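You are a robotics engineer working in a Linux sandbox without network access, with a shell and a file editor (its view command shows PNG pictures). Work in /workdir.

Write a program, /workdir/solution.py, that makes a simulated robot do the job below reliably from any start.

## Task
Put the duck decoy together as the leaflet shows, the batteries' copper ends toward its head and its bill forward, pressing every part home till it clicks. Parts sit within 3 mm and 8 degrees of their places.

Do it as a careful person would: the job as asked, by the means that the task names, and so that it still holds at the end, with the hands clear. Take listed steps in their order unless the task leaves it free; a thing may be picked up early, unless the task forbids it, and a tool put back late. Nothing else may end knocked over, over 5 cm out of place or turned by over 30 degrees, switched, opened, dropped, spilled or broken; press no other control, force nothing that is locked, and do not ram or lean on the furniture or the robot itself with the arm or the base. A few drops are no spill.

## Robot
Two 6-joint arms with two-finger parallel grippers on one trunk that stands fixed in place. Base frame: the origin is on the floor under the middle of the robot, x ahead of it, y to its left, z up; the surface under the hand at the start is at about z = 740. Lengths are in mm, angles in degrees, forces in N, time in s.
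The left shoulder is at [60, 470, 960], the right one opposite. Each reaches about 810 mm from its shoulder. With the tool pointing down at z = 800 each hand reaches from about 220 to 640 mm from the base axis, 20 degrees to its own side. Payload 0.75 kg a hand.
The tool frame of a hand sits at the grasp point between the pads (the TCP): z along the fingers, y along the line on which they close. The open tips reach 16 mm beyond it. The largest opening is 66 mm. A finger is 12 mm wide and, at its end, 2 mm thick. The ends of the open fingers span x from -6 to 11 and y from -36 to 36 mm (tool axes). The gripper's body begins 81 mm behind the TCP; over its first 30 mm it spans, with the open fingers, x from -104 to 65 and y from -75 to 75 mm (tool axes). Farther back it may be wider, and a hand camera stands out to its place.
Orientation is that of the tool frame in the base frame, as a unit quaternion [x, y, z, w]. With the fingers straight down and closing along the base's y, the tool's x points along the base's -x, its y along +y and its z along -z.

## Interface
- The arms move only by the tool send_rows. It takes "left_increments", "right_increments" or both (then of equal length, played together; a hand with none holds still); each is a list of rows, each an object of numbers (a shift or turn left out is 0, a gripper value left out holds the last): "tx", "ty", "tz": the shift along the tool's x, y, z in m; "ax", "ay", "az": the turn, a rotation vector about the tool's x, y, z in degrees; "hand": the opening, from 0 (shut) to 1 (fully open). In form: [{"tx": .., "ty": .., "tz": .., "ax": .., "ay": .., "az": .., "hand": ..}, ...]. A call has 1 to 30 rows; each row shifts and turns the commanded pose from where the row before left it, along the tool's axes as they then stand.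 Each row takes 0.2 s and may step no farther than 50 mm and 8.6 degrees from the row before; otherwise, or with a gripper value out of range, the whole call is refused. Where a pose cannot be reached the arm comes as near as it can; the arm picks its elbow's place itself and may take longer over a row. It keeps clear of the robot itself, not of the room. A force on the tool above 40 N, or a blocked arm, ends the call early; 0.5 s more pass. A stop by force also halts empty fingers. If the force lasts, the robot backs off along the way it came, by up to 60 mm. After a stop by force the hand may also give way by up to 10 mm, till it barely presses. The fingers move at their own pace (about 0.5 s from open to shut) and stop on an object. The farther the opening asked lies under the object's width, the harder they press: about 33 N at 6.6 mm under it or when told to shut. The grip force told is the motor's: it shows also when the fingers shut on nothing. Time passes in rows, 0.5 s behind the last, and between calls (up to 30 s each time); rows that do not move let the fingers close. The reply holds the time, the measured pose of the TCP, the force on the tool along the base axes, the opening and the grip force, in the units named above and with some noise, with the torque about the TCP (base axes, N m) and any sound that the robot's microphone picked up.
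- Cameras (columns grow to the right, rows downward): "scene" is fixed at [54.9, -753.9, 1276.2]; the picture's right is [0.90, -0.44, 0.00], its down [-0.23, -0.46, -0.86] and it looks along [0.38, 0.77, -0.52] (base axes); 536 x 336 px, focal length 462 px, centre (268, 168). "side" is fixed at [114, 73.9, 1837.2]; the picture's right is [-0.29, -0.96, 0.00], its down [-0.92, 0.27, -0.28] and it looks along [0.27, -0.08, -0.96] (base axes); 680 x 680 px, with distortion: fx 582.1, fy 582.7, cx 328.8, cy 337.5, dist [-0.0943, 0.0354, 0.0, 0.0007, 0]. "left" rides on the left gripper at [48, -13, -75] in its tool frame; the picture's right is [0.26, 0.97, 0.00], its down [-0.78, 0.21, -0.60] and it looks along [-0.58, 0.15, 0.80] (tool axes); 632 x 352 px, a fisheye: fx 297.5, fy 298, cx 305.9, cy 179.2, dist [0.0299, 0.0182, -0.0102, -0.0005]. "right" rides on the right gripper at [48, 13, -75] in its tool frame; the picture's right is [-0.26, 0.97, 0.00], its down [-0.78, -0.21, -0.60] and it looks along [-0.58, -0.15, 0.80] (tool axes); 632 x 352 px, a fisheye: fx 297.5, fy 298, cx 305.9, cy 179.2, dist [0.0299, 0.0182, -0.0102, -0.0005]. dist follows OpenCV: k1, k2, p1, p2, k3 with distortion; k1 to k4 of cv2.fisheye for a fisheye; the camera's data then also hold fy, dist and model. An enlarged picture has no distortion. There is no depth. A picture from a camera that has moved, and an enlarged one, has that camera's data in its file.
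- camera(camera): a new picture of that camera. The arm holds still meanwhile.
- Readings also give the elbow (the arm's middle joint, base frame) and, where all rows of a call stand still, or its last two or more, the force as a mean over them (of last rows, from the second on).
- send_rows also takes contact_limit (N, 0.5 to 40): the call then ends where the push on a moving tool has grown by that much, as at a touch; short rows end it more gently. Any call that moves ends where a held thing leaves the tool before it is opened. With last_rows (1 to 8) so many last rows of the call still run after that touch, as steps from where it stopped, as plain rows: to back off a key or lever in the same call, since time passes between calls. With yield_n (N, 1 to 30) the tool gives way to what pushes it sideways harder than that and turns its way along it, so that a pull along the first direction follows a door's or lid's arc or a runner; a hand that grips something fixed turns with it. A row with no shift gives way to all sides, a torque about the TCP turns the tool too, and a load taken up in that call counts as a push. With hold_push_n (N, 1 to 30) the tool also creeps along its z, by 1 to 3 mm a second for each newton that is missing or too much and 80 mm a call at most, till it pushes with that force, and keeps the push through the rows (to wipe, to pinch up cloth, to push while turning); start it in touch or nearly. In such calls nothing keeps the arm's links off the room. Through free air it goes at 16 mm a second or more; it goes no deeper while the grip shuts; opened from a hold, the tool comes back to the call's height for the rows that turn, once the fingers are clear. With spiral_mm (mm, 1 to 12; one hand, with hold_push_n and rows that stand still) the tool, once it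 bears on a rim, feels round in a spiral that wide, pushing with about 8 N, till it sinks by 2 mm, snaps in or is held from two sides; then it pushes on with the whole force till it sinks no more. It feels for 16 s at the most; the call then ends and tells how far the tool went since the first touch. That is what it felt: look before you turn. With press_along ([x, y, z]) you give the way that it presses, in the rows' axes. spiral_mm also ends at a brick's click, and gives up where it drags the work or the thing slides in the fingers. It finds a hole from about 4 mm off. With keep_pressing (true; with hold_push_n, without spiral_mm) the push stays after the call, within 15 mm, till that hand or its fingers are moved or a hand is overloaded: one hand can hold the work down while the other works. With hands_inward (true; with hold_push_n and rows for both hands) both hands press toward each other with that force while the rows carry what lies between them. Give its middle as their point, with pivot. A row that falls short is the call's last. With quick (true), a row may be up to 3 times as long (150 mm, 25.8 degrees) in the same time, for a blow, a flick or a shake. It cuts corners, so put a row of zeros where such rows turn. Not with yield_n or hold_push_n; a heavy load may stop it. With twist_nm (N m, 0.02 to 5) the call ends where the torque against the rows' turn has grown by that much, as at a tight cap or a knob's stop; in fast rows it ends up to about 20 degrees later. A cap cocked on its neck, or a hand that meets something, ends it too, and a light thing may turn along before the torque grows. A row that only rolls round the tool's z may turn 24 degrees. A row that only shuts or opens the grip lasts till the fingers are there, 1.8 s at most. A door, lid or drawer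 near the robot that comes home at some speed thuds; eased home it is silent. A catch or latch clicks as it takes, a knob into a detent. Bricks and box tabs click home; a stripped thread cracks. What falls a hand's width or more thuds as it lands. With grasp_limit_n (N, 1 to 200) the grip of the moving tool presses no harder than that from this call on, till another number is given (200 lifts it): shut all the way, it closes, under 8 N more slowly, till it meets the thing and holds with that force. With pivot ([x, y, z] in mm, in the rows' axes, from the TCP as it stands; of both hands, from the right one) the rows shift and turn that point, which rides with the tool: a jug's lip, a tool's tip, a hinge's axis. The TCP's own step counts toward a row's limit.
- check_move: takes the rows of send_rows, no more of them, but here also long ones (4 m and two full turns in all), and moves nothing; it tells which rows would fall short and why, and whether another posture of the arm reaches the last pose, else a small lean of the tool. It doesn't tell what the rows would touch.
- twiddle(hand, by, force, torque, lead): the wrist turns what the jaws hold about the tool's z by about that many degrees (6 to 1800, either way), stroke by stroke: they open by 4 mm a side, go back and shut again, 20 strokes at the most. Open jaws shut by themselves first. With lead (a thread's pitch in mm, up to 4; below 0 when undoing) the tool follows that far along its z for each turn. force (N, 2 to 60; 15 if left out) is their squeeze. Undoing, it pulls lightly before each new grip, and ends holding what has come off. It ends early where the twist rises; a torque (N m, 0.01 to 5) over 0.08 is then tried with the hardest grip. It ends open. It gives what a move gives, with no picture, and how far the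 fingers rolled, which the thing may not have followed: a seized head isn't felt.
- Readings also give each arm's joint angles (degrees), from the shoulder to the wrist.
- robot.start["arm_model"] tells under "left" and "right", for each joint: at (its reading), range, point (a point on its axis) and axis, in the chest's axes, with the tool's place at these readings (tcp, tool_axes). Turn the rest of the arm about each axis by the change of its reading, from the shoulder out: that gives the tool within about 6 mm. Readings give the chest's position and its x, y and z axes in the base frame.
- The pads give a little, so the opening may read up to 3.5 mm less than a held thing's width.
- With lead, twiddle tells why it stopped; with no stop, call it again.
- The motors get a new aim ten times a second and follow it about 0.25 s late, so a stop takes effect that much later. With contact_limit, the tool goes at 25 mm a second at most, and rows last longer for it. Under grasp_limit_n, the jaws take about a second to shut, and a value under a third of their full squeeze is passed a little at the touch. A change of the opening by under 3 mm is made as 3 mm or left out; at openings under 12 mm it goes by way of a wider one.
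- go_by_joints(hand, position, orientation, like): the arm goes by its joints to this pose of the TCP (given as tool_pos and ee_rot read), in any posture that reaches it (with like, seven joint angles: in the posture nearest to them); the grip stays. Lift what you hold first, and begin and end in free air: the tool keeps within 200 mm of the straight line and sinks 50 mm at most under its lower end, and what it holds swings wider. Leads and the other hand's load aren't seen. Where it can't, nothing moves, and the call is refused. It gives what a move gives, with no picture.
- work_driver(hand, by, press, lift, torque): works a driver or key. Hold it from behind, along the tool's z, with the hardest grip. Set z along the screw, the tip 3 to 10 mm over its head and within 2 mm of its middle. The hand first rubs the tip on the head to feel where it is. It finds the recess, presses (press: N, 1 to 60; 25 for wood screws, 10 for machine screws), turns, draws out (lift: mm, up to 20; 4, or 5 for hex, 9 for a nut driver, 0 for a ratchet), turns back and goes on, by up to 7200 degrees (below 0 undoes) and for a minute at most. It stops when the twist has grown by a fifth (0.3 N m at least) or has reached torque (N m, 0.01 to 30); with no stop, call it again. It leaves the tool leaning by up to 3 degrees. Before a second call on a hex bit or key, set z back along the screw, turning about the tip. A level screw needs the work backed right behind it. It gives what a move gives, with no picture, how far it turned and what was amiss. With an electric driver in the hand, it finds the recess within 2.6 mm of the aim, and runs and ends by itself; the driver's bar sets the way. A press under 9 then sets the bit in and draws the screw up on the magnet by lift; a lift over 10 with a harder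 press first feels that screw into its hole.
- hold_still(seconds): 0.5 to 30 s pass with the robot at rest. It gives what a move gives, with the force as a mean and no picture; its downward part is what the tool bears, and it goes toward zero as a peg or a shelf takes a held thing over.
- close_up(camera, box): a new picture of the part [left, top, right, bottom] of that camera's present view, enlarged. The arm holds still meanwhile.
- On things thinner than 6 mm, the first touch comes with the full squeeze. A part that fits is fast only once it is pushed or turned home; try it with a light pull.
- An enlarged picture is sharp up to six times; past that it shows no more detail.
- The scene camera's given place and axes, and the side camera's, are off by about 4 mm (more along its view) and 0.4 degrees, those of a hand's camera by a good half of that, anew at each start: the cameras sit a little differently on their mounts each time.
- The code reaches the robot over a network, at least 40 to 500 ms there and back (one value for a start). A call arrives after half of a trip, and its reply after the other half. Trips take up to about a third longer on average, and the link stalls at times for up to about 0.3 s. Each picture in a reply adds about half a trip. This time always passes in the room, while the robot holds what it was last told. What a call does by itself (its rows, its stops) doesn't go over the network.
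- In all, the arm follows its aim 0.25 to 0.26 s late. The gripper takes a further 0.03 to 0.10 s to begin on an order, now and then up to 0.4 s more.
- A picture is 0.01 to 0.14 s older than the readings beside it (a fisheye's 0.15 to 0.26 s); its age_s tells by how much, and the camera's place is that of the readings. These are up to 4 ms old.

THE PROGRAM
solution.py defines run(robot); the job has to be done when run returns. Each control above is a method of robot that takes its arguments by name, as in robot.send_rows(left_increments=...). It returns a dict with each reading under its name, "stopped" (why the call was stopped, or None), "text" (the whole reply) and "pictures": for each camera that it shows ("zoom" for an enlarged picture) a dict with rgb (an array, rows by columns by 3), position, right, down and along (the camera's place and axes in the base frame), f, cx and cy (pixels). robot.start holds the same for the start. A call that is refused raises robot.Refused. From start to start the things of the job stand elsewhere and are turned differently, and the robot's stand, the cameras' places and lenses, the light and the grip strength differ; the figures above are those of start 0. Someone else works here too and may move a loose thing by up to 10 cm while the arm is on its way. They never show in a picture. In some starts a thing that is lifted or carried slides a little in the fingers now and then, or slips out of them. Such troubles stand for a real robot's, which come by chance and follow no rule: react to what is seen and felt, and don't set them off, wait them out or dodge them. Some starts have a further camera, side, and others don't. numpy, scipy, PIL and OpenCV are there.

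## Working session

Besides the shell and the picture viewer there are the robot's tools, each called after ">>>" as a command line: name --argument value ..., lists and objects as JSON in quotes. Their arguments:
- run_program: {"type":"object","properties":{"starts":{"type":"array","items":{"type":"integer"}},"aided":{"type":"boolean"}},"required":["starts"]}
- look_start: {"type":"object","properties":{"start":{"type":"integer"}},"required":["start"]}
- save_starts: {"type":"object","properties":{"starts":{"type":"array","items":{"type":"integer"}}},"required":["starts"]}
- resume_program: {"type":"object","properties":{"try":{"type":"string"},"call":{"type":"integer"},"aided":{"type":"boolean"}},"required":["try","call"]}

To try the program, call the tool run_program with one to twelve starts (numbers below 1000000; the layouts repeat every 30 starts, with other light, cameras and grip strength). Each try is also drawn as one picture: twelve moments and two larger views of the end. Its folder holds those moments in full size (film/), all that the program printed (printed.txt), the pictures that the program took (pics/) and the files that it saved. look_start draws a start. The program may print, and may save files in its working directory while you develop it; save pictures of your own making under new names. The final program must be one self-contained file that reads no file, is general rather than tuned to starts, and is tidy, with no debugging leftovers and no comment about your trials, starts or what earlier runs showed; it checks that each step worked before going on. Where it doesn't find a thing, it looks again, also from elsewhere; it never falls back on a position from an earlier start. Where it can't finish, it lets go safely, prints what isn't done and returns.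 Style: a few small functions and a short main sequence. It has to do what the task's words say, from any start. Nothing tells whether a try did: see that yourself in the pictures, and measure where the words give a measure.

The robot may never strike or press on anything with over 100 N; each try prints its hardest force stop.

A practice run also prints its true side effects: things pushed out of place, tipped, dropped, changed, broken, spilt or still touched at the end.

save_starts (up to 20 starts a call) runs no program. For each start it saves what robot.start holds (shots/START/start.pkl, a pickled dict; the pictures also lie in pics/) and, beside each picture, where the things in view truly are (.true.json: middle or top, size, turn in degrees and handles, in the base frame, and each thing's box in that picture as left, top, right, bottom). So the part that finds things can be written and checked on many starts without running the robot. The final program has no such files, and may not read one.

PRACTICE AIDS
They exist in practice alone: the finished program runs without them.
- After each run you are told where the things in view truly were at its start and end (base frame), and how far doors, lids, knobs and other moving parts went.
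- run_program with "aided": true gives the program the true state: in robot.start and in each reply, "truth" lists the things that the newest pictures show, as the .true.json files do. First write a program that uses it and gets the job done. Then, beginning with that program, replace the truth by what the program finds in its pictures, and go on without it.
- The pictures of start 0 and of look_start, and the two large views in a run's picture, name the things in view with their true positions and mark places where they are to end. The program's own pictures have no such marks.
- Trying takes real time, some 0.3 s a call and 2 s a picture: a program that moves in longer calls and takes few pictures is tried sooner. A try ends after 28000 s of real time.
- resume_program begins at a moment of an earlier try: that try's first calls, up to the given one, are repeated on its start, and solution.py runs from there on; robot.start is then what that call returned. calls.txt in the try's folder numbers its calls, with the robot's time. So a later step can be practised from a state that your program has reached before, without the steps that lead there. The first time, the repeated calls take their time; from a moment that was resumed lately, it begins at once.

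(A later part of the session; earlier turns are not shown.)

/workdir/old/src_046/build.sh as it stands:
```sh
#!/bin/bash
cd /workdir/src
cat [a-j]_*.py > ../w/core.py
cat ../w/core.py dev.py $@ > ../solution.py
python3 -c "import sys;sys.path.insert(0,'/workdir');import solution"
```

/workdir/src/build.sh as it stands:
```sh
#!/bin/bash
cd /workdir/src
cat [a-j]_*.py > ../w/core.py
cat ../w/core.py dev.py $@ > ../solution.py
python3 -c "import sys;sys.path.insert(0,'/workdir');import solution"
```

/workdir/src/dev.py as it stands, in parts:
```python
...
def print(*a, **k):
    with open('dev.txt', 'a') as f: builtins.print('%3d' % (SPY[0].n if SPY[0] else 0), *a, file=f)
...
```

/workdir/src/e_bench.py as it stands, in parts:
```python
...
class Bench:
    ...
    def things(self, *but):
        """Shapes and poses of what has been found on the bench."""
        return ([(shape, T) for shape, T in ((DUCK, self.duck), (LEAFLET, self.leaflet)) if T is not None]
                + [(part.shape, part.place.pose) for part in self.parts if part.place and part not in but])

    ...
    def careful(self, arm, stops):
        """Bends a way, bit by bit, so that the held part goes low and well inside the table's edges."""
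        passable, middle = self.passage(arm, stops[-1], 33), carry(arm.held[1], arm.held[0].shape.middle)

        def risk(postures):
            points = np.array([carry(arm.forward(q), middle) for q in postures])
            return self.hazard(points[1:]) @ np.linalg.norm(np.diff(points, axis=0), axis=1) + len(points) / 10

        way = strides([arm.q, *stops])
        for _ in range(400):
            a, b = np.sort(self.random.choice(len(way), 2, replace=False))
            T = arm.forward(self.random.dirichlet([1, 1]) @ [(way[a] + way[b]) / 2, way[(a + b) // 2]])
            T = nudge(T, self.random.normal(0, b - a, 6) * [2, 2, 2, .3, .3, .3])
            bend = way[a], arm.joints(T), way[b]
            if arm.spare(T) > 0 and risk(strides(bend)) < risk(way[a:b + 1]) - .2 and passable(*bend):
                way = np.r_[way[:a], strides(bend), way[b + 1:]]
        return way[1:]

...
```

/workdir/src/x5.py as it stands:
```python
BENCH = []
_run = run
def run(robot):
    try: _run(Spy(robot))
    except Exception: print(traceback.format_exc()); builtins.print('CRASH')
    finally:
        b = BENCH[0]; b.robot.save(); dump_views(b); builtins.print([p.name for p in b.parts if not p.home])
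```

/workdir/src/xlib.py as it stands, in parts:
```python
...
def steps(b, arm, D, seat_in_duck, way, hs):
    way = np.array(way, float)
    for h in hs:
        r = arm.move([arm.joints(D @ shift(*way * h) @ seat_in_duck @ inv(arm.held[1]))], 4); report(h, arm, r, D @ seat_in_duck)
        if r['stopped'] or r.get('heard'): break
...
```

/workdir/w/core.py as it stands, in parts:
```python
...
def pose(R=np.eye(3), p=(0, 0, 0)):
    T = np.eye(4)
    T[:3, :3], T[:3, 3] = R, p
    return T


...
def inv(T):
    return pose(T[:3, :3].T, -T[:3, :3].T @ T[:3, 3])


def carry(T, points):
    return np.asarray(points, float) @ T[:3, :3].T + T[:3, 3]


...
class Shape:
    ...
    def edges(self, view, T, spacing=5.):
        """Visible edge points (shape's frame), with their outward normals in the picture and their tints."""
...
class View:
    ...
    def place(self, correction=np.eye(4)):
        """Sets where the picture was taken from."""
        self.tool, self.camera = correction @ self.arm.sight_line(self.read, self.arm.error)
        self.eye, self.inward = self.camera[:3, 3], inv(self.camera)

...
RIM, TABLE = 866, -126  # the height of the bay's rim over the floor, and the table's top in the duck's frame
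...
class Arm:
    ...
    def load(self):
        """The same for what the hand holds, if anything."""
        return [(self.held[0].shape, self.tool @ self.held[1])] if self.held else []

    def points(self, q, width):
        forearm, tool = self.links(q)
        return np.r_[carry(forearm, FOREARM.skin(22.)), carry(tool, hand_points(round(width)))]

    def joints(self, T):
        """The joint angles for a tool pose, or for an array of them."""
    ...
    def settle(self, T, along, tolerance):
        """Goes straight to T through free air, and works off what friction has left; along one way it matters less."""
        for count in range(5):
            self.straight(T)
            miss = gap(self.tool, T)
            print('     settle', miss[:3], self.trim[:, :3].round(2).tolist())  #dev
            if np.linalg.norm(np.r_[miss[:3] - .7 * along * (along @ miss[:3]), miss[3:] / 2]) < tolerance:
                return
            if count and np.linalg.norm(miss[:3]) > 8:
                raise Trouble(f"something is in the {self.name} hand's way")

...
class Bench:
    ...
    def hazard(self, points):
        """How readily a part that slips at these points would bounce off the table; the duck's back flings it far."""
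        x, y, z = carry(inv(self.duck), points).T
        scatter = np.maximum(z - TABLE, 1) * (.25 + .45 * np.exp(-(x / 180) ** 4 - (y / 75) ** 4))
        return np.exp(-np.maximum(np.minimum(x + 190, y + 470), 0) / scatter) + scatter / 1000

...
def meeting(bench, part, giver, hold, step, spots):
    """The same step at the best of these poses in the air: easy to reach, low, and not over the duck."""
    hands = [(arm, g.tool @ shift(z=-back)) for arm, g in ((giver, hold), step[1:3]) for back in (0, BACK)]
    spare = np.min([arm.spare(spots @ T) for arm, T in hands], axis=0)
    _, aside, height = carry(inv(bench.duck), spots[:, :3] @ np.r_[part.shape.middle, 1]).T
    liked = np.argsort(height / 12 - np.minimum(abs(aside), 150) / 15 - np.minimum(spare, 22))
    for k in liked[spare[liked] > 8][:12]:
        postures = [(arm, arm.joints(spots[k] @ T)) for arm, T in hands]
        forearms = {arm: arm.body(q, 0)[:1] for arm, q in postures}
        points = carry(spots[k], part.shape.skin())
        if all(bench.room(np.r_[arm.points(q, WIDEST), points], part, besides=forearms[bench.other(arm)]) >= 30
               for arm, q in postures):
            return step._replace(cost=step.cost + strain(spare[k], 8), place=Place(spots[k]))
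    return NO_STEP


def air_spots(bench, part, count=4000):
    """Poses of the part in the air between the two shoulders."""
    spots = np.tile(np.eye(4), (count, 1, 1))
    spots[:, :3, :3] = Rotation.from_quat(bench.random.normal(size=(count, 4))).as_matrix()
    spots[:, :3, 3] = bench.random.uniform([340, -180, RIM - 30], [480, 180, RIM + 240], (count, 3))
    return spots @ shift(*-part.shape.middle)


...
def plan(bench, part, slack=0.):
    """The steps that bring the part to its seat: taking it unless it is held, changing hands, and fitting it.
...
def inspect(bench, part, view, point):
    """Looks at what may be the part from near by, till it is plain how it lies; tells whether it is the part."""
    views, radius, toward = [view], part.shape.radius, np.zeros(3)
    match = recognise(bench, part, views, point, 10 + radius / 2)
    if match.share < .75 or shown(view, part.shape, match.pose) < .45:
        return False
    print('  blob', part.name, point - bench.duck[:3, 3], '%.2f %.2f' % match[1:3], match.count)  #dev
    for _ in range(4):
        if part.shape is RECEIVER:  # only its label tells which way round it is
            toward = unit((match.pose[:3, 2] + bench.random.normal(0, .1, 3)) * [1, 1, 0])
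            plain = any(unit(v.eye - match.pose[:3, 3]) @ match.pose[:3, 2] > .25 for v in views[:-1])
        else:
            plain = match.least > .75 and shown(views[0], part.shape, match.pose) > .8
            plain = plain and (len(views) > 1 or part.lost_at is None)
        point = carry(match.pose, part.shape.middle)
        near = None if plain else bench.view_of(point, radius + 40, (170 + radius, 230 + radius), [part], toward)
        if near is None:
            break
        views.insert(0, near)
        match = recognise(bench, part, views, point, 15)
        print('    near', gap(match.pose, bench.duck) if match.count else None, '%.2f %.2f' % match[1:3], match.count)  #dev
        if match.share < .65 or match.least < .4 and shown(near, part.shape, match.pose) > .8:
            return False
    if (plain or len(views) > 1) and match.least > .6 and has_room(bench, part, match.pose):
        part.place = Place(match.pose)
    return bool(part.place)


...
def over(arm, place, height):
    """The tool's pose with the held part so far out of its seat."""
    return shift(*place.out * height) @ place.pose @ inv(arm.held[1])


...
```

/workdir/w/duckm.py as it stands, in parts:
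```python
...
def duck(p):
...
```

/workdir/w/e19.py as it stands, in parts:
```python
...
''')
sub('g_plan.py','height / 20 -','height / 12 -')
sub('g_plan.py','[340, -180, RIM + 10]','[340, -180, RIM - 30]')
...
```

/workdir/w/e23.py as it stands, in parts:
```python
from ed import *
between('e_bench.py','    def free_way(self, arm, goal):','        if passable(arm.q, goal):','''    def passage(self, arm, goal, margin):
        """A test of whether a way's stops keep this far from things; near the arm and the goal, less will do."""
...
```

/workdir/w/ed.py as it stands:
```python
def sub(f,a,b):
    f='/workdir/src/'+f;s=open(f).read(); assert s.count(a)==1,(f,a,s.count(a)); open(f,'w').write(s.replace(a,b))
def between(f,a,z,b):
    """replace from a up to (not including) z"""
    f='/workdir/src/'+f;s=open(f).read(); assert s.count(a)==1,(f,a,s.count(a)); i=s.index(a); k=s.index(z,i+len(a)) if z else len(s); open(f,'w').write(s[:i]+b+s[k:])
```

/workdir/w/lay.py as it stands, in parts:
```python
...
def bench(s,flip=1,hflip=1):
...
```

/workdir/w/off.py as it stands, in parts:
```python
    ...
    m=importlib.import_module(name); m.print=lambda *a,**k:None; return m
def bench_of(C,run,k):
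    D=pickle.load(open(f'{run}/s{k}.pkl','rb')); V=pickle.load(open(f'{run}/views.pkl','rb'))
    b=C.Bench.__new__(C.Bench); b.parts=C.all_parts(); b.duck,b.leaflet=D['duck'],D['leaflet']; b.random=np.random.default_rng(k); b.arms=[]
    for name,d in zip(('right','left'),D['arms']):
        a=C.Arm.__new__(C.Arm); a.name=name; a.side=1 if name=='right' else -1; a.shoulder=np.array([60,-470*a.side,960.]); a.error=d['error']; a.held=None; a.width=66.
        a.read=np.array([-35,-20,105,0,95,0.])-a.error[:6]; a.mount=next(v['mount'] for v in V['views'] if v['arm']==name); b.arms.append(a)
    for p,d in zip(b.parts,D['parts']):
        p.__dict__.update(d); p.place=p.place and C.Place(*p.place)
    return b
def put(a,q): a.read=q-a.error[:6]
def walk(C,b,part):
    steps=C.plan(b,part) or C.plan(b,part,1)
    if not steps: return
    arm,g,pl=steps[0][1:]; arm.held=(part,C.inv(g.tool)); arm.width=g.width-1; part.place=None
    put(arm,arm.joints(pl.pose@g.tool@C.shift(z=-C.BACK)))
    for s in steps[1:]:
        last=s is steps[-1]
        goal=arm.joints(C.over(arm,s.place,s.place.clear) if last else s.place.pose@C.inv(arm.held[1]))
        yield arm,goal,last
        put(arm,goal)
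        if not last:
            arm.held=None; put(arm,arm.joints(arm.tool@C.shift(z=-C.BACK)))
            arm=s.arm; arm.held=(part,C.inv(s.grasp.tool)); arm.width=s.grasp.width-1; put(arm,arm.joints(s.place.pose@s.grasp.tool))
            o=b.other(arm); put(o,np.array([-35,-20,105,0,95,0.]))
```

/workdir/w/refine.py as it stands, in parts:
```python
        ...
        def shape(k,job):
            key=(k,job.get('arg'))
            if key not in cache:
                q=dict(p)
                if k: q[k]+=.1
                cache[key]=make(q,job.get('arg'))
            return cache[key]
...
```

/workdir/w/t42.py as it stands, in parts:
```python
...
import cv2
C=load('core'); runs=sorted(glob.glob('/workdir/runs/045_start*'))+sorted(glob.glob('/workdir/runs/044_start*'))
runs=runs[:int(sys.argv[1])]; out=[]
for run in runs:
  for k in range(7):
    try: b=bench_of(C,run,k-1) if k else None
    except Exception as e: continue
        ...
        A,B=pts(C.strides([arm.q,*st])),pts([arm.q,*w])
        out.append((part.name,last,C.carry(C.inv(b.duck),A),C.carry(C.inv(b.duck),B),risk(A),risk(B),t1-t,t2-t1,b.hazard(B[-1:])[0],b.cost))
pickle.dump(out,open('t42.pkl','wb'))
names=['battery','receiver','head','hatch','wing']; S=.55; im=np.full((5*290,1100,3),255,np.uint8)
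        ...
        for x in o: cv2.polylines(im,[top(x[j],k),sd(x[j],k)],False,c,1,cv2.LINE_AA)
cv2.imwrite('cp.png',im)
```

```bash
cd /workdir/w; python - <<'E'
s=open('off.py').read()
i=s.index('    for s in steps[1:]:')
s=s[:i]+'''    for _ in range(4):
        part.firm=g.firm; steps=C.plan(b,part) or C.plan(b,part,1)
        if not steps: print('no plan'); return
        s=steps[0]; last=len(steps)==1
        goal=arm.joints(C.over(arm,s.place,s.place.clear) if last else s.place.pose@C.inv(arm.held[1]))
        yield arm,goal,last
        if last: return
        arm.held=None; put(arm,np.array([-35,-20,105,0,95,0.]))
        arm,g=s.arm,s.grasp; arm.held=(part,C.inv(g.tool)); arm.width=g.width-1; put(arm,arm.joints(s.place.pose@g.tool))
'''
s=s.replace("    if not steps: return\n    arm,g,pl","    if not steps: return\n    b.first=b.cost\n    arm,g,pl")
open('off.py','w').write(s)
s=open('t42.py').read()
s=s.replace("bench_of(C,run,k-1) if k else None","bench_of(C,run,k)").replace("b.cost))","b.first))").replace("load('core')","load(sys.argv[2])").replace("'t42.pkl'","sys.argv[2]+'.pkl'").replace("'cp.png'","sys.argv[2]+'.png'").replace("range(7)","range(5)")
open('t42.py','w').write(s)
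E
cp core.py coreA.py
cat > e25.py <<'E'
from ed import *
sub('g_plan.py','''    _, aside, height = carry(inv(bench.duck), spots[:, :3] @ np.r_[part.shape.middle, 1]).T
    liked = np.argsort(height / 12 - np.minimum(abs(aside), 150) / 15 - np.minimum(spare, 22))
''','''    middles = spots[:, :3] @ np.r_[part.shape.middle, 1]
    aside = np.minimum(abs(middles[:, 1] - bench.duck[1, 3]), 150)
    liked = np.argsort(middles[:, 2] / 15 - aside / 20 + 40 * bench.hazard(middles) - np.minimum(spare, 22))
''')
sub('g_plan.py','easy to reach, low, and not over the duck.','easy to reach, low, and safe to drop it from.')
sub('g_plan.py','count=4000','count=5000')
sub('g_plan.py','[480, 180, RIM + 240]','[520, 180, RIM + 240]')
E
python e25.py; cat ../src/[a-j]_*.py > coreB.py; export OMP_NUM_THREADS=1 OPENBLAS_NUM_THREADS=1; (timeout 570 python t42.py 14 coreA > A.txt 2>&1 &) ; timeout 570 python t42.py 14 coreB > B.txt 2>&1; sleep 5; cat A.txt; echo; cat B.txt
```

```text
numpy/_core/fromnumeric.py:3860: RuntimeWarning: Mean of empty slice.
  return _methods._mean(a, axis=axis, dtype=dtype,
numpy/_core/_methods.py:144: RuntimeWarning: invalid value encountered in scalar divide
  ret = ret.dtype.type(ret / rcount)
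battery 47 risk 64 -> 24 rows 37 -> 36 t 0.1 1.2 max 2.2 handover hazard 0.08 n 19 cost 18.4
receiver 38 risk 76 -> 31 rows 35 -> 36 t 0.1 1.1 max 3.0 handover hazard 0.07 n 24 cost 34.0
head 29 risk 84 -> 26 rows 38 -> 36 t 0.1 1.2 max 2.6 handover hazard 0.07 n 15 cost 19.5
hatch 14 risk 83 -> 34 rows 34 -> 29 t 0.4 1.3 max 1.9 handover hazard 0.00 n 0 cost 5.3
Traceback (most recent call last):
  File "/workdir/w/t42.py", line 26, in <module>
    print(n,len(o),'risk %.0f -> %.0f'%(np.mean([x[4] for x in o]),np.mean([x[5] for x in o])),'rows %.0f -> %.0f'%(np.mean([len(x[2]) for x in o]),np.mean([len(x[3]) for x in o])),'t %.1f %.1f max %.1f'%(np.mean([x[6] for x in o]),np.mean([x[7] for x in o]),max(x[7] for x in o)),'handover hazard %.2f n %d'%(np.mean([x[8] for x in h] or [0]),len(h)),'cost %.1f'%np.mean([x[9] for x in o if x[1]]))
                                                                                                                                                                                                                                                                   ~~~^^^^^^^^^^^^^^^^^
ValueError: max() iterable argument is empty
```

```bash
cd /workdir/w; sleep 30; grep -v Warn A.txt | head -8 | cut -c1-200; python - <<'E'
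import pickle,numpy as np
for f in 'AB':
    out=pickle.load(open(f'core{f}.pkl','rb'))
    for n in ('battery','receiver','head','hatch'):
        o=[x for x in out if x[0]==n]; h=np.array([x[3][-1] for x in o if not x[1]]).reshape(-1,3)
        print(f,n,'total risk %.0f'%(sum(x[5] for x in o)/14),'minz %.0f maxz %.0f minx %.0f'%(min(x[3][:,2].min() for x in o),max(x[3][:,2].max() for x in o),min(x[3][:,0].min() for x in o)),len(h) and (h[:,0].min().round(),h[:,0].mean().round(),h[:,2].mean().round(),h[:,2].max().round()))
E
```

```text
  return _methods._mean(a, axis=axis, dtype=dtype,
  ret = ret.dtype.type(ret / rcount)
battery 47 risk 72 -> 26 rows 37 -> 37 t 0.1 1.2 max 2.4 handover hazard 0.10 n 19 cost 18.4
receiver 39 risk 80 -> 35 rows 33 -> 38 t 0.1 1.2 max 2.5 handover hazard 0.13 n 25 cost 34.0
head 29 risk 55 -> 19 rows 40 -> 42 t 0.1 1.2 max 2.2 handover hazard 0.06 n 15 cost 19.5
hatch 14 risk 96 -> 34 rows 42 -> 32 t 0.4 1.4 max 2.0 handover hazard 0.00 n 0 cost 5.3
Traceback (most recent call last):
  File "/workdir/w/t42.py", line 26, in <module>
A battery total risk 87 minz -79 maxz 123 minx -152 (np.float64(-109.0), np.float64(-37.0), np.float64(59.0), np.float64(112.0))
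A receiver total risk 97 minz -80 maxz 134 minx -178 (np.float64(-178.0), np.float64(-39.0), np.float64(55.0), np.float64(134.0))
A head total risk 40 minz -68 maxz 117 minx -131 (np.float64(-131.0), np.float64(-22.0), np.float64(21.0), np.float64(82.0))
A hatch total risk 34 minz -75 maxz 66 minx -19 0
B battery total risk 80 minz -79 maxz 140 minx -148 (np.float64(-77.0), np.float64(-18.0), np.float64(67.0), np.float64(127.0))
B receiver total risk 84 minz -78 maxz 146 minx -154 (np.float64(-112.0), np.float64(-17.0), np.float64(52.0), np.float64(128.0))
B head total risk 54 minz -73 maxz 134 minx -122 (np.float64(-122.0), np.float64(-1.0), np.float64(51.0), np.float64(121.0))
B hatch total risk 34 minz -75 maxz 60 minx -10 0
```

```bash
cd /workdir/w; cat > e26.py <<'E'
from ed import *
sub('g_plan.py','middles[:, 2] / 15 - aside / 20 + 40 * bench','middles[:, 2] / 11 - aside / 15 + 30 * bench')
sub('g_plan.py','count=5000','count=6000')
E
python e26.py; sed -i 's/for k in range(5)/for k in range(7)/' t42.py; cat ../src/[a-j]_*.py > coreB.py; export OMP_NUM_THREADS=1 OPENBLAS_NUM_THREADS=1;  timeout 570 python t42.py 9 coreB 2>&1 | cut -c1-200
```

```text
battery 31 risk 76 -> 25 rows 38 -> 37 t 0.1 1.2 max 1.8 handover hazard 0.08 n 13 cost 19.7
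receiver 29 risk 79 -> 30 rows 35 -> 36 t 0.1 1.1 max 2.8 handover hazard 0.09 n 21 cost 36.2
head 18 risk 73 -> 19 rows 44 -> 39 t 0.1 1.2 max 2.0 handover hazard 0.04 n 9 cost 19.5
hatch 9 risk 71 -> 35 rows 35 -> 33 t 0.4 1.3 max 2.7 handover hazard 0.00 n 0 cost 3.5
wing 37 risk 39 -> 15 rows 32 -> 32 t 0.2 0.9 max 2.0 handover hazard 0.07 n 20 cost 14.8
```

View /workdir/w/coreB.png

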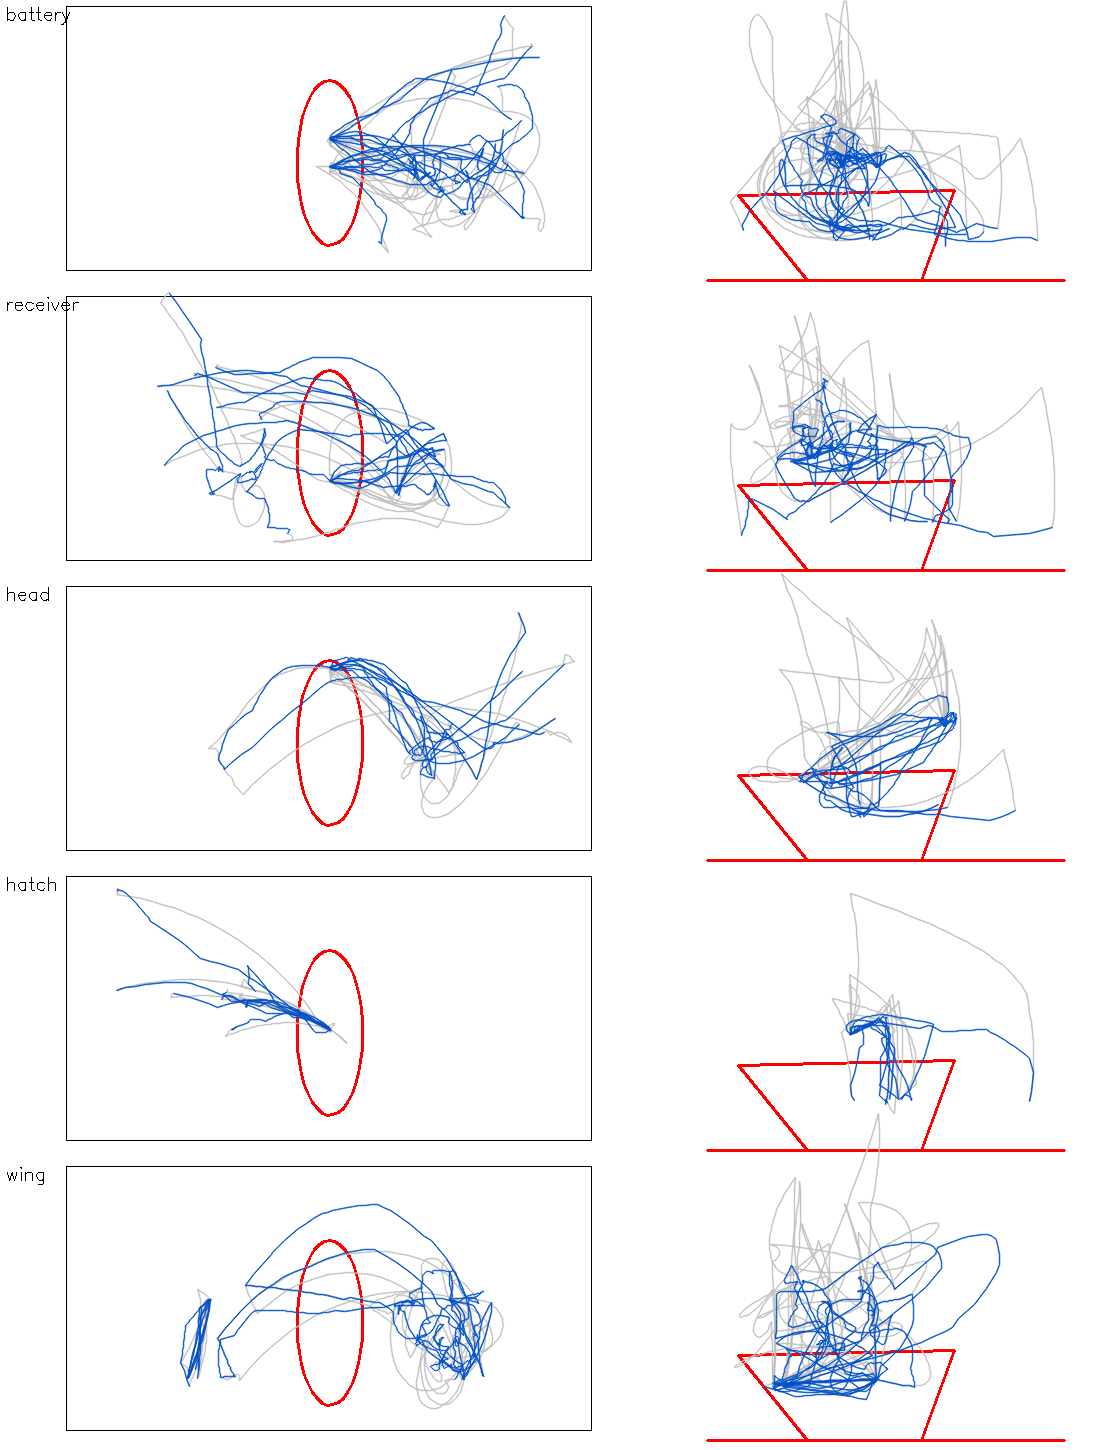

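```bash
cd /workdir/w; cat > e27.py <<'E'
from ed import *
sub('e_bench.py','''            return self.hazard(points[1:]) @ np.linalg.norm(np.diff(points, axis=0), axis=1) + len(points) / 10
''','''            harm = self.hazard(points) + np.maximum(self.table + 75 - points[:, 2], 0) / 200
            return harm[1:] @ np.linalg.norm(np.diff(points, axis=0), axis=1) + len(points) / 10
''')
sub('e_bench.py','''so that the held part goes low and well inside the table's edges."""''','''so that the held part goes well inside the table's edges, just over what lies on it."""''')
E
python e27.py; cd ../src; ./build.sh x5.py; awk 'length>120' [a-j]_*.py | grep -v '#dev'
```

```text
        """Bends a way, bit by bit, so that the held part goes well inside the table's edges, just over what lies on it."""
```

```bash
cd /workdir/w; python - <<'E'
from ed import *
sub('e_bench.py','''Bends a way, bit by bit, so that the held part goes well inside the table's edges, just over what lies on it.''','''Bends a way, bit by bit, till the held part goes well inside the table's edges and just over the things.''')
E
cd ../src; ./build.sh x5.py; awk 'length>120' [a-j]_*.py | grep -v '#dev'; echo built
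```

```text
built
```

>>> run_program --starts '[126,130,131,132,133,134,135,136]'

```text
start 126: the program ran to its end; ended at 1226 s after 522 calls; force stops 0; side effects: none; picture: runs/048_start126/film.png
truly, at the start (base frame, mm): decoy battery middle [480.0, -230.0, 753.0], turned -135.0 degrees; decoy battery middle [407.0, -306.0, 753.0], turned 170.0 degrees; remote receiver middle [506.0, 205.0, 747.0], turned -143.0 degrees; battery hatch middle [480.0, 323.0, 752.0], turned -116.0 degrees; duck head middle [473.0, -66.0, 759.0], turned -29.0 degrees; decoy wing middle [316.0, 340.0, 759.0], turned 0.0 degrees; decoy wing middle [316.0, -150.0, 759.0], turned -180.0 degrees; duck decoy leaflet middle [698.0, 164.0, 873.0], turned -88.0 degrees
truly, at the end (base frame, mm): decoy battery middle [411.0, 95.0, 849.0], turned 0.0 degrees; decoy battery middle [463.0, 95.0, 849.0], turned 0.0 degrees; remote receiver middle [366.0, 95.0, 844.0], turned 0.0 degrees; battery hatch middle [423.0, 95.0, 873.0], turned -180.0 degrees; duck head middle [555.0, 95.0, 891.0], turned 0.0 degrees; decoy wing middle [460.0, 277.0, 824.0], turned 0.0 degrees; decoy wing middle [460.0, -87.0, 824.0], turned 0.0 degrees; brown fuse middle [323.0, -515.0, 762.0], turned 0.0 degrees; yellow fuse middle [363.0, -515.0, 762.0], turned 0.0 degrees; green fuse middle [403.0, -515.0, 762.0], turned 0.0 degrees; orange fuse middle [443.0, -515.0, 762.0], turned 0.0 degrees; scrap tray middle [423.0, 733.0, 755.0], turned -90.0 degrees; red fuse middle [483.0, -515.0, 762.0], turned 0.0 degrees; white fuse middle [523.0, -515.0, 762.0], turned 0.0 degrees; fuse block lid middle [550.0, -720.0, 767.0], turned -90.0 degrees
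[]

start 130: the program ran to its end; ended at 1499 s after 636 calls; force stops 0; side effects: none; picture: runs/048_start130/film.png
truly, at the start (base frame, mm): decoy battery middle [689.0, -205.0, 753.0], turned -32.0 degrees; decoy battery middle [432.0, -180.0, 753.0], turned -60.0 degrees; remote receiver middle [454.0, 217.0, 747.0], turned 111.0 degrees; battery hatch middle [480.0, 395.0, 752.0], turned -34.0 degrees; duck head middle [440.0, -69.0, 759.0], turned 89.0 degrees; decoy wing middle [316.0, 340.0, 759.0], turned 0.0 degrees; decoy wing middle [316.0, -150.0, 759.0], turned 180.0 degrees
truly, at the end (base frame, mm): decoy battery middle [411.0, 95.0, 849.0], turned 0.0 degrees; decoy battery middle [463.0, 95.0, 849.0], turned -1.0 degrees; remote receiver middle [366.0, 95.0, 844.0], turned 0.0 degrees; battery hatch middle [423.0, 95.0, 873.0], turned 0.0 degrees; duck head middle [556.0, 95.0, 891.0], turned -1.0 degrees; decoy wing middle [460.0, 277.0, 824.0], turned 0.0 degrees; decoy wing middle [460.0, -87.0, 824.0], turned 0.0 degrees; brown fuse middle [323.0, -515.0, 762.0], turned 0.0 degrees; yellow fuse middle [363.0, -515.0, 762.0], turned 0.0 degrees; green fuse middle [403.0, -515.0, 762.0], turned 0.0 degrees; orange fuse middle [443.0, -515.0, 762.0], turned 0.0 degrees; scrap tray middle [423.0, 733.0, 755.0], turned -90.0 degrees; red fuse middle [483.0, -515.0, 762.0], turned 0.0 degrees; white fuse middle [523.0, -515.0, 762.0], turned 0.0 degrees; fuse block lid middle [550.0, -720.0, 767.0], turned -90.0 degrees
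[]

start 131: the program ran to its end; ended at 1153 s after 474 calls; force stops 0; side effects: none; picture: runs/048_start131/film.png
truly, at the start (base frame, mm): decoy battery middle [588.0, -109.0, 753.0], turned -115.0 degrees; decoy battery middle [418.0, -200.0, 753.0], turned 119.0 degrees; remote receiver middle [466.0, 261.0, 747.0], turned 160.0 degrees; battery hatch middle [398.0, 491.0, 752.0], turned 80.0 degrees; duck head middle [426.0, -74.0, 759.0], turned -134.0 degrees; decoy wing middle [266.0, 390.0, 759.0], turned 0.0 degrees; decoy wing middle [266.0, -100.0, 759.0], turned 180.0 degrees; duck decoy leaflet middle [642.0, 184.0, 873.0], turned -86.0 degrees; green fuse middle [353.0, -465.0, 762.0], turned 0.0 degrees; yellow fuse middle [313.0, -465.0, 762.0], turned 0.0 degrees; orange fuse middle [393.0, -465.0, 762.0], turned 0.0 degrees; brown fuse middle [273.0, -465.0, 762.0], turned 0.0 degrees; red fuse middle [433.0, -465.0, 762.0], turned 0.0 degrees; white fuse middle [473.0, -465.0, 762.0], turned 0.0 degrees
truly, at the end (base frame, mm): decoy battery middle [413.0, 145.0, 849.0], turned -1.0 degrees; decoy battery middle [361.0, 145.0, 849.0], turned -1.0 degrees; remote receiver middle [316.0, 145.0, 844.0], turned 0.0 degrees; battery hatch middle [373.0, 145.0, 873.0], turned 0.0 degrees; duck head middle [506.0, 145.0, 891.0], turned 1.0 degrees; decoy wing middle [410.0, 327.0, 824.0], turned 0.0 degrees; decoy wing middle [410.0, -37.0, 824.0], turned 0.0 degrees; brown fuse middle [273.0, -465.0, 762.0], turned 0.0 degrees; yellow fuse middle [313.0, -465.0, 762.0], turned 0.0 degrees; green fuse middle [353.0, -465.0, 762.0], turned 0.0 degrees; orange fuse middle [393.0, -465.0, 762.0], turned 0.0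 degrees; red fuse middle [433.0, -465.0, 762.0], turned 0.0 degrees; fuse block lid middle [500.0, -670.0, 767.0], turned -90.0 degrees; scrap tray middle [373.0, 783.0, 755.0], turned -90.0 degrees; white fuse middle [473.0, -465.0, 762.0], turned 0.0 degrees; blue fuse middle [513.0, -465.0, 762.0], turned 0.0 degrees
[]

start 132: the program ran to its end; ended at 1473 s after 594 calls; force stops 0; side effects: none; picture: runs/048_start132/film.png
truly, at the start (base frame, mm): decoy battery middle [554.0, -209.0, 753.0], turned -10.0 degrees; decoy battery middle [381.0, 23.0, 753.0], turned 99.0 degrees; remote receiver middle [392.0, 135.0, 747.0], turned -61.0 degrees; battery hatch middle [604.0, 374.0, 752.0], turned 150.0 degrees; duck head middle [656.0, -252.0, 759.0], turned 25.0 degrees; decoy wing middle [416.0, 340.0, 759.0], turned 0.0 degrees; decoy wing middle [416.0, -150.0, 759.0], turned 180.0 degrees; brown fuse middle [423.0, -515.0, 762.0], turned 0.0 degrees; yellow fuse middle [463.0, -515.0, 762.0], turned 0.0 degrees
truly, at the end (base frame, mm): decoy battery middle [563.0, 95.0, 849.0], turned 0.0 degrees; decoy battery middle [511.0, 95.0, 849.0], turned 0.0 degrees; remote receiver middle [466.0, 95.0, 844.0], turned 0.0 degrees; battery hatch middle [523.0, 95.0, 873.0], turned 180.0 degrees; duck head middle [654.0, 96.0, 892.0], turned 2.0 degrees; decoy wing middle [560.0, 277.0, 824.0], turned 0.0 degrees; decoy wing middle [560.0, -87.0, 824.0], turned 0.0 degrees; brown fuse middle [423.0, -515.0, 762.0], turned 0.0 degrees; yellow fuse middle [463.0, -515.0, 762.0], turned 0.0 degrees; green fuse middle [503.0, -515.0, 762.0], turned 0.0 degrees; orange fuse middle [543.0, -515.0, 762.0], turned 0.0 degrees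; scrap tray middle [523.0, 733.0, 755.0], turned -90.0 degrees
[]

start 133: the program ran to its end; ended at 1258 s after 582 calls; force stops 0; side effects: none; picture: runs/048_start133/film.png
truly, at the start (base frame, mm): decoy battery middle [327.0, 24.0, 753.0], turned -70.0 degrees; decoy battery middle [446.0, -292.0, 753.0], turned -96.0 degrees; remote receiver middle [398.0, 261.0, 747.0], turned -145.0 degrees; battery hatch middle [588.0, 428.0, 752.0], turned 62.0 degrees; duck head middle [485.0, -88.0, 759.0], turned -39.0 degrees; decoy wing middle [316.0, 340.0, 759.0], turned 0.0 degrees; decoy wing middle [316.0, -150.0, 759.0], turned 180.0 degrees; duck decoy leaflet middle [715.0, 92.0, 873.0], turned -91.0 degrees
truly, at the end (base frame, mm): decoy battery middle [411.0, 95.0, 849.0], turned 0.0 degrees; decoy battery middle [463.0, 95.0, 849.0], turned 1.0 degrees; remote receiver middle [366.0, 95.0, 844.0], turned -1.0 degrees; battery hatch middle [423.0, 95.0, 873.0], turned 0.0 degrees; duck head middle [555.0, 95.0, 891.0], turned 0.0 degrees; decoy wing middle [460.0, 277.0, 824.0], turned 0.0 degrees; decoy wing middle [460.0, -87.0, 824.0], turned 0.0 degrees; brown fuse middle [323.0, -515.0, 762.0], turned 0.0 degrees; yellow fuse middle [363.0, -515.0, 762.0], turned 0.0 degrees; green fuse middle [403.0, -515.0, 762.0], turned 0.0 degrees; orange fuse middle [443.0, -515.0, 762.0], turned 0.0 degrees; scrap tray middle [423.0, 733.0, 755.0], turned -90.0 degrees; red fuse middle [483.0, -515.0, 762.0], turned 0.0 degrees; white fuse middle [523.0, -515.0, 762.0], turned 0.0 degrees; fuse block lid middle [550.0, -720.0, 767.0], turned -90.0 degrees; blue fuse middle [563.0, -515.0, 762.0], turned 0.0 degrees
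[]

start 134: the program ran to its end; ended at 1338 s after 590 calls; force stops 0; side effects: none; picture: runs/048_start134/film.png
truly, at the start (base frame, mm): decoy battery middle [529.0, -147.0, 756.0], turned -167.0 degrees; decoy battery middle [464.0, -83.0, 753.0], turned -101.0 degrees; remote receiver middle [567.0, 422.0, 747.0], turned 78.0 degrees; battery hatch middle [496.0, 254.0, 752.0], turned -137.0 degrees; duck head middle [451.0, -200.0, 759.0], turned -58.0 degrees; decoy wing middle [316.0, 340.0, 759.0], turned 0.0 degrees; decoy wing middle [316.0, -150.0, 759.0], turned 180.0 degrees; duck decoy leaflet middle [707.0, 153.0, 873.0], turned -88.0 degrees
truly, at the end (base frame, mm): decoy battery middle [411.0, 95.0, 849.0], turned 0.0 degrees; decoy battery middle [463.0, 95.0, 849.0], turned -1.0 degrees; remote receiver middle [366.0, 95.0, 844.0], turned -180.0 degrees; battery hatch middle [423.0, 95.0, 873.0], turned -180.0 degrees; duck head middle [555.0, 94.0, 891.0], turned -1.0 degrees; decoy wing middle [460.0, 277.0, 824.0], turned 0.0 degrees; decoy wing middle [460.0, -87.0, 824.0], turned 0.0 degrees; brown fuse middle [323.0, -515.0, 762.0], turned 0.0 degrees; yellow fuse middle [363.0, -515.0, 762.0], turned 0.0 degrees; green fuse middle [403.0, -515.0, 762.0], turned 0.0 degrees; orange fuse middle [443.0, -515.0, 762.0], turned 0.0 degrees; scrap tray middle [423.0, 733.0, 755.0], turned -90.0 degrees; red fuse middle [483.0, -515.0, 762.0], turned 0.0 degrees; white fuse middle [523.0, -515.0, 762.0], turned 0.0 degrees; fuse block lid middle [550.0, -720.0, 767.0], turned -90.0 degrees; blue fuse middle [563.0, -515.0, 762.0], turned 0.0 degrees
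[]

start 135: the program ran to its end; ended at 1127 s after 503 calls; force stops 0; side effects: none; picture: runs/048_start135/film.png
truly, at the start (base frame, mm): decoy battery middle [445.0, -464.0, 753.0], turned 82.0 degrees; decoy battery middle [690.0, -505.0, 753.0], turned -39.0 degrees; remote receiver middle [534.0, 255.0, 747.0], turned 95.0 degrees; battery hatch middle [455.0, 143.0, 752.0], turned 10.0 degrees; duck head middle [428.0, -318.0, 759.0], turned 72.0 degrees; decoy wing middle [316.0, 90.0, 759.0], turned 0.0 degrees; decoy wing middle [316.0, -400.0, 759.0], turned 180.0 degrees; brown fuse middle [323.0, -765.0, 762.0], turned 0.0 degrees; yellow fuse middle [363.0, -765.0, 762.0], turned 0.0 degrees; green fuse middle [403.0, -765.0, 762.0], turned 0.0 degrees; duck decoy leaflet middle [678.0, -108.0, 873.0], turned -82.0 degrees; orange fuse middle [443.0, -765.0, 762.0], turned 0.0 degrees
truly, at the end (base frame, mm): decoy battery middle [463.0, -155.0, 849.0], turned 1.0 degrees; decoy battery middle [411.0, -155.0, 849.0], turned 0.0 degrees; remote receiver middle [366.0, -155.0, 844.0], turned -180.0 degrees; battery hatch middle [423.0, -155.0, 873.0], turned 0.0 degrees; duck head middle [554.0, -156.0, 892.0], turned 1.0 degrees; decoy wing middle [460.0, 27.0, 824.0], turned 0.0 degrees; decoy wing middle [460.0, -337.0, 824.0], turned 0.0 degrees; brown fuse middle [323.0, -765.0, 762.0], turned 0.0 degrees; yellow fuse middle [363.0, -765.0, 762.0], turned 0.0 degrees; green fuse middle [403.0, -765.0, 762.0], turned 0.0 degrees; orange fuse middle [443.0, -765.0, 762.0], turned 0.0 degrees; scrap tray middle [423.0, 483.0, 755.0], turned -90.0 degrees; red fuse middle [483.0, -765.0, 762.0], turned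 0.0 degrees; white fuse middle [523.0, -765.0, 762.0], turned 0.0 degrees
[]

start 136: the program ran to its end; ended at 1251 s after 566 calls; force stops 0; side effects: none; picture: runs/048_start136/film.png
truly, at the start (base frame, mm): decoy battery middle [465.0, -277.0, 753.0], turned 171.0 degrees; decoy battery middle [521.0, -116.0, 753.0], turned -110.0 degrees; remote receiver middle [584.0, 372.0, 747.0], turned -95.0 degrees; battery hatch middle [546.0, 245.0, 752.0], turned 90.0 degrees; duck head middle [434.0, 232.0, 759.0], turned -131.0 degrees; decoy wing middle [316.0, 340.0, 759.0], turned 0.0 degrees; decoy wing middle [316.0, -150.0, 759.0], turned 180.0 degrees
truly, at the end (base frame, mm): decoy battery middle [411.0, 95.0, 849.0], turned -1.0 degrees; decoy battery middle [463.0, 95.0, 849.0], turned 0.0 degrees; remote receiver middle [366.0, 95.0, 844.0], turned -179.0 degrees; battery hatch middle [423.0, 95.0, 873.0], turned -180.0 degrees; duck head middle [555.0, 94.0, 891.0], turned 1.0 degrees; decoy wing middle [460.0, 277.0, 824.0], turned 0.0 degrees; decoy wing middle [460.0, -87.0, 824.0], turned 0.0 degrees; brown fuse middle [323.0, -515.0, 762.0], turned 0.0 degrees; yellow fuse middle [363.0, -515.0, 762.0], turned 0.0 degrees; green fuse middle [403.0, -515.0, 762.0], turned 0.0 degrees; orange fuse middle [443.0, -515.0, 762.0], turned 0.0 degrees; scrap tray middle [423.0, 733.0, 755.0], turned -90.0 degrees; red fuse middle [483.0, -515.0, 762.0], turned 0.0 degrees; white fuse middle [523.0, -515.0, 762.0], turned 0.0 degrees; fuse block lid middle [550.0, -720.0, 767.0], turned -90.0 degrees; blue fuse middle [563.0, -515.0, 762.0], turned 0.0 degrees
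[]
```

```bash
cd /workdir/w; python sm.py 048 | cut -c1-900; python slips.py 048 | cut -c1-160; python cp.py 048
```

```text
048_start126  | s0:98 TR26 HL26 I snap>8  | s1:155 TR50 HL26 I snap>8  | s2:214 TL26 HR14 HL26 I f poke snap>8  | s3:299 TL47 I snap>14  | s4:330 TR35 HL41 I poke snap>32  | s5:402 TL15 I f snap>14  | s6:437 TR15 HL4 HR15 I f snap>14  | calls 522 real 1225 s robot 1225.5
048_start130  | s0:96 TR50 HL26 I [143 battery caught on its way in] I snap> pop None 162 poke snap>8  | s1:176 TR50 HL26 I [227 battery caught on its way in] I [239 battery caught on its way in] I [251 battery caught on its way in] I [263 battery caught on its way in] V276 TL26 I snap>14  | s2:316 TL26 HR25 HL26 I snap>14 [387 left arm cannot go straight on from he] [389 left arm cannot go straight on from he]  | s3:390 [392 left arm cannot go straight on from he] TL47 I f poke snap>20  | s4:441 TR35 HL41 I poke snap>14  | s5:518 TL15 I f snap>14  | s6:555 TR15 HL4 HR15 I snap>20 f  | calls 636 real 1469 s robot 1498.8
048_start131  | s0:89 TR26 HL26 I snap>  | s1:142 TR50 HL26 I snap>  | s2:199 TL26 HR25 HL26 I snap>8 f  | s3:268 TL47 I snap>14  | s4:302 TL35 I f poke snap>8  | s5:351 TL15 I f snap>20  | s6:390 TR15 HL4 HR15 I f snap>14  | calls 474 real 1240 s robot 1152.9
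048_start132  | s0:102 TR50 HL26 I [149 battery caught on its way in] I snap>8  | s1:176 TL26 I snap>14  | s2:214 TL26 HR14 HL26 I snap>14  | s3:294 TL12 I snap>20  | s4:328 TR35 HL41 I poke snap>20  | s5:395 TL15 I f snap>20  | s6:438 TR15 HL4 HR15 I f f [518 wing caught on its way in] I [531 wing has slid in fingers] HL4 HR15 I snap>26 f  | calls 594 real 1439 s robot 1472.5
048_start133  | s0:100 TR50 HL26 I snap>8  | s1:159 TR26 HL26 I snap>14  | s2:211 TL26 HR14 HL26 [245 right arm : held thing left tool; comm] V252 TR14 HL26 I poke snap>14  | s3:328 TL47 I [342 left arm : held thing left tool; comma] V349 TL12 I snap>14  | s4:383 TR35 HL41 I poke snap>26  | s5:455 TL15 I f snap>14  | s6:491 TR15 HL4 HR15 [533 wing is not as it was seen before] HR15 I f snap>20 f  | calls 582 real 1263 s robot 1258.0
048_start134  | s0:79 TR50 HL26 HR26 HL26 I snap>  | s1:174 TR50 HL26 I snap>  | s2:231 TL26 HR14 HL26 HR14 HL26 I snap>8  | s3:352 TL47 I snap>14  | s4:386 TR35 [393 head is not where it should be] V397 TR35 HL41 I poke snap>20  | s5:471 TL15 I f snap>14  | s6:512 TR15 HL4 HR15 I f snap>20 f  | calls 590 real 1357 s robot 1338.4
048_start135  | s0:86 TR26 I snap>14  | s1:125 TR26 I poke snap>20  | s2:175 TL25 HR26 I f snap>8  | s3:231 TL47 [238 hatch is not where it should be] V244 TR12 I f poke snap>14  | s4:294 TR35 HL41 HR35 I poke snap>14  | s5:386 TR15 I f snap>14  | s6:420 TR15 HL4 HR15 I snap>20 f  | calls 503 real 1187 s robot 1127.2
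048_start136  | s0:87 TR26 [92 battery is not where it should be] V96 TR26 HL26 I snap>  | s1:151 TR50 HL26 [172 battery is not as it was seen before] HL26 I [209 battery caught on its way in] I [221 battery caught on its way in] I [234 battery caught on its way in] I snap>8  | s2:258 TL26 HR14 HL26 I f poke snap>14  | s3:348 TL47 I poke snap>20  | s4:392 TL35 I poke snap>26  | s5:446 TL15 I f snap>14  | s6:483 TR15 HL4 HR15 I f snap>14  | calls 566 real 1294 s robot 1251.3
048_start133 244 receiver right row 21 / 30 v 14 at [399. -94. 838.] z [ 0.   0.1 -1. ] -> [ -3. -29. -85.]
048_start133 341 hatch left row 16 / 30 v 45 at [503. 319. 845.] z [ 0.1 -0.1 -1. ] -> [  14.   11. -102.]
battery length/try 1913  exposure/try 160
receiver length/try 1294  exposure/try 137
head length/try 827  exposure/try 40
hatch length/try 624  exposure/try 34
wing length/try 1689  exposure/try 128
```

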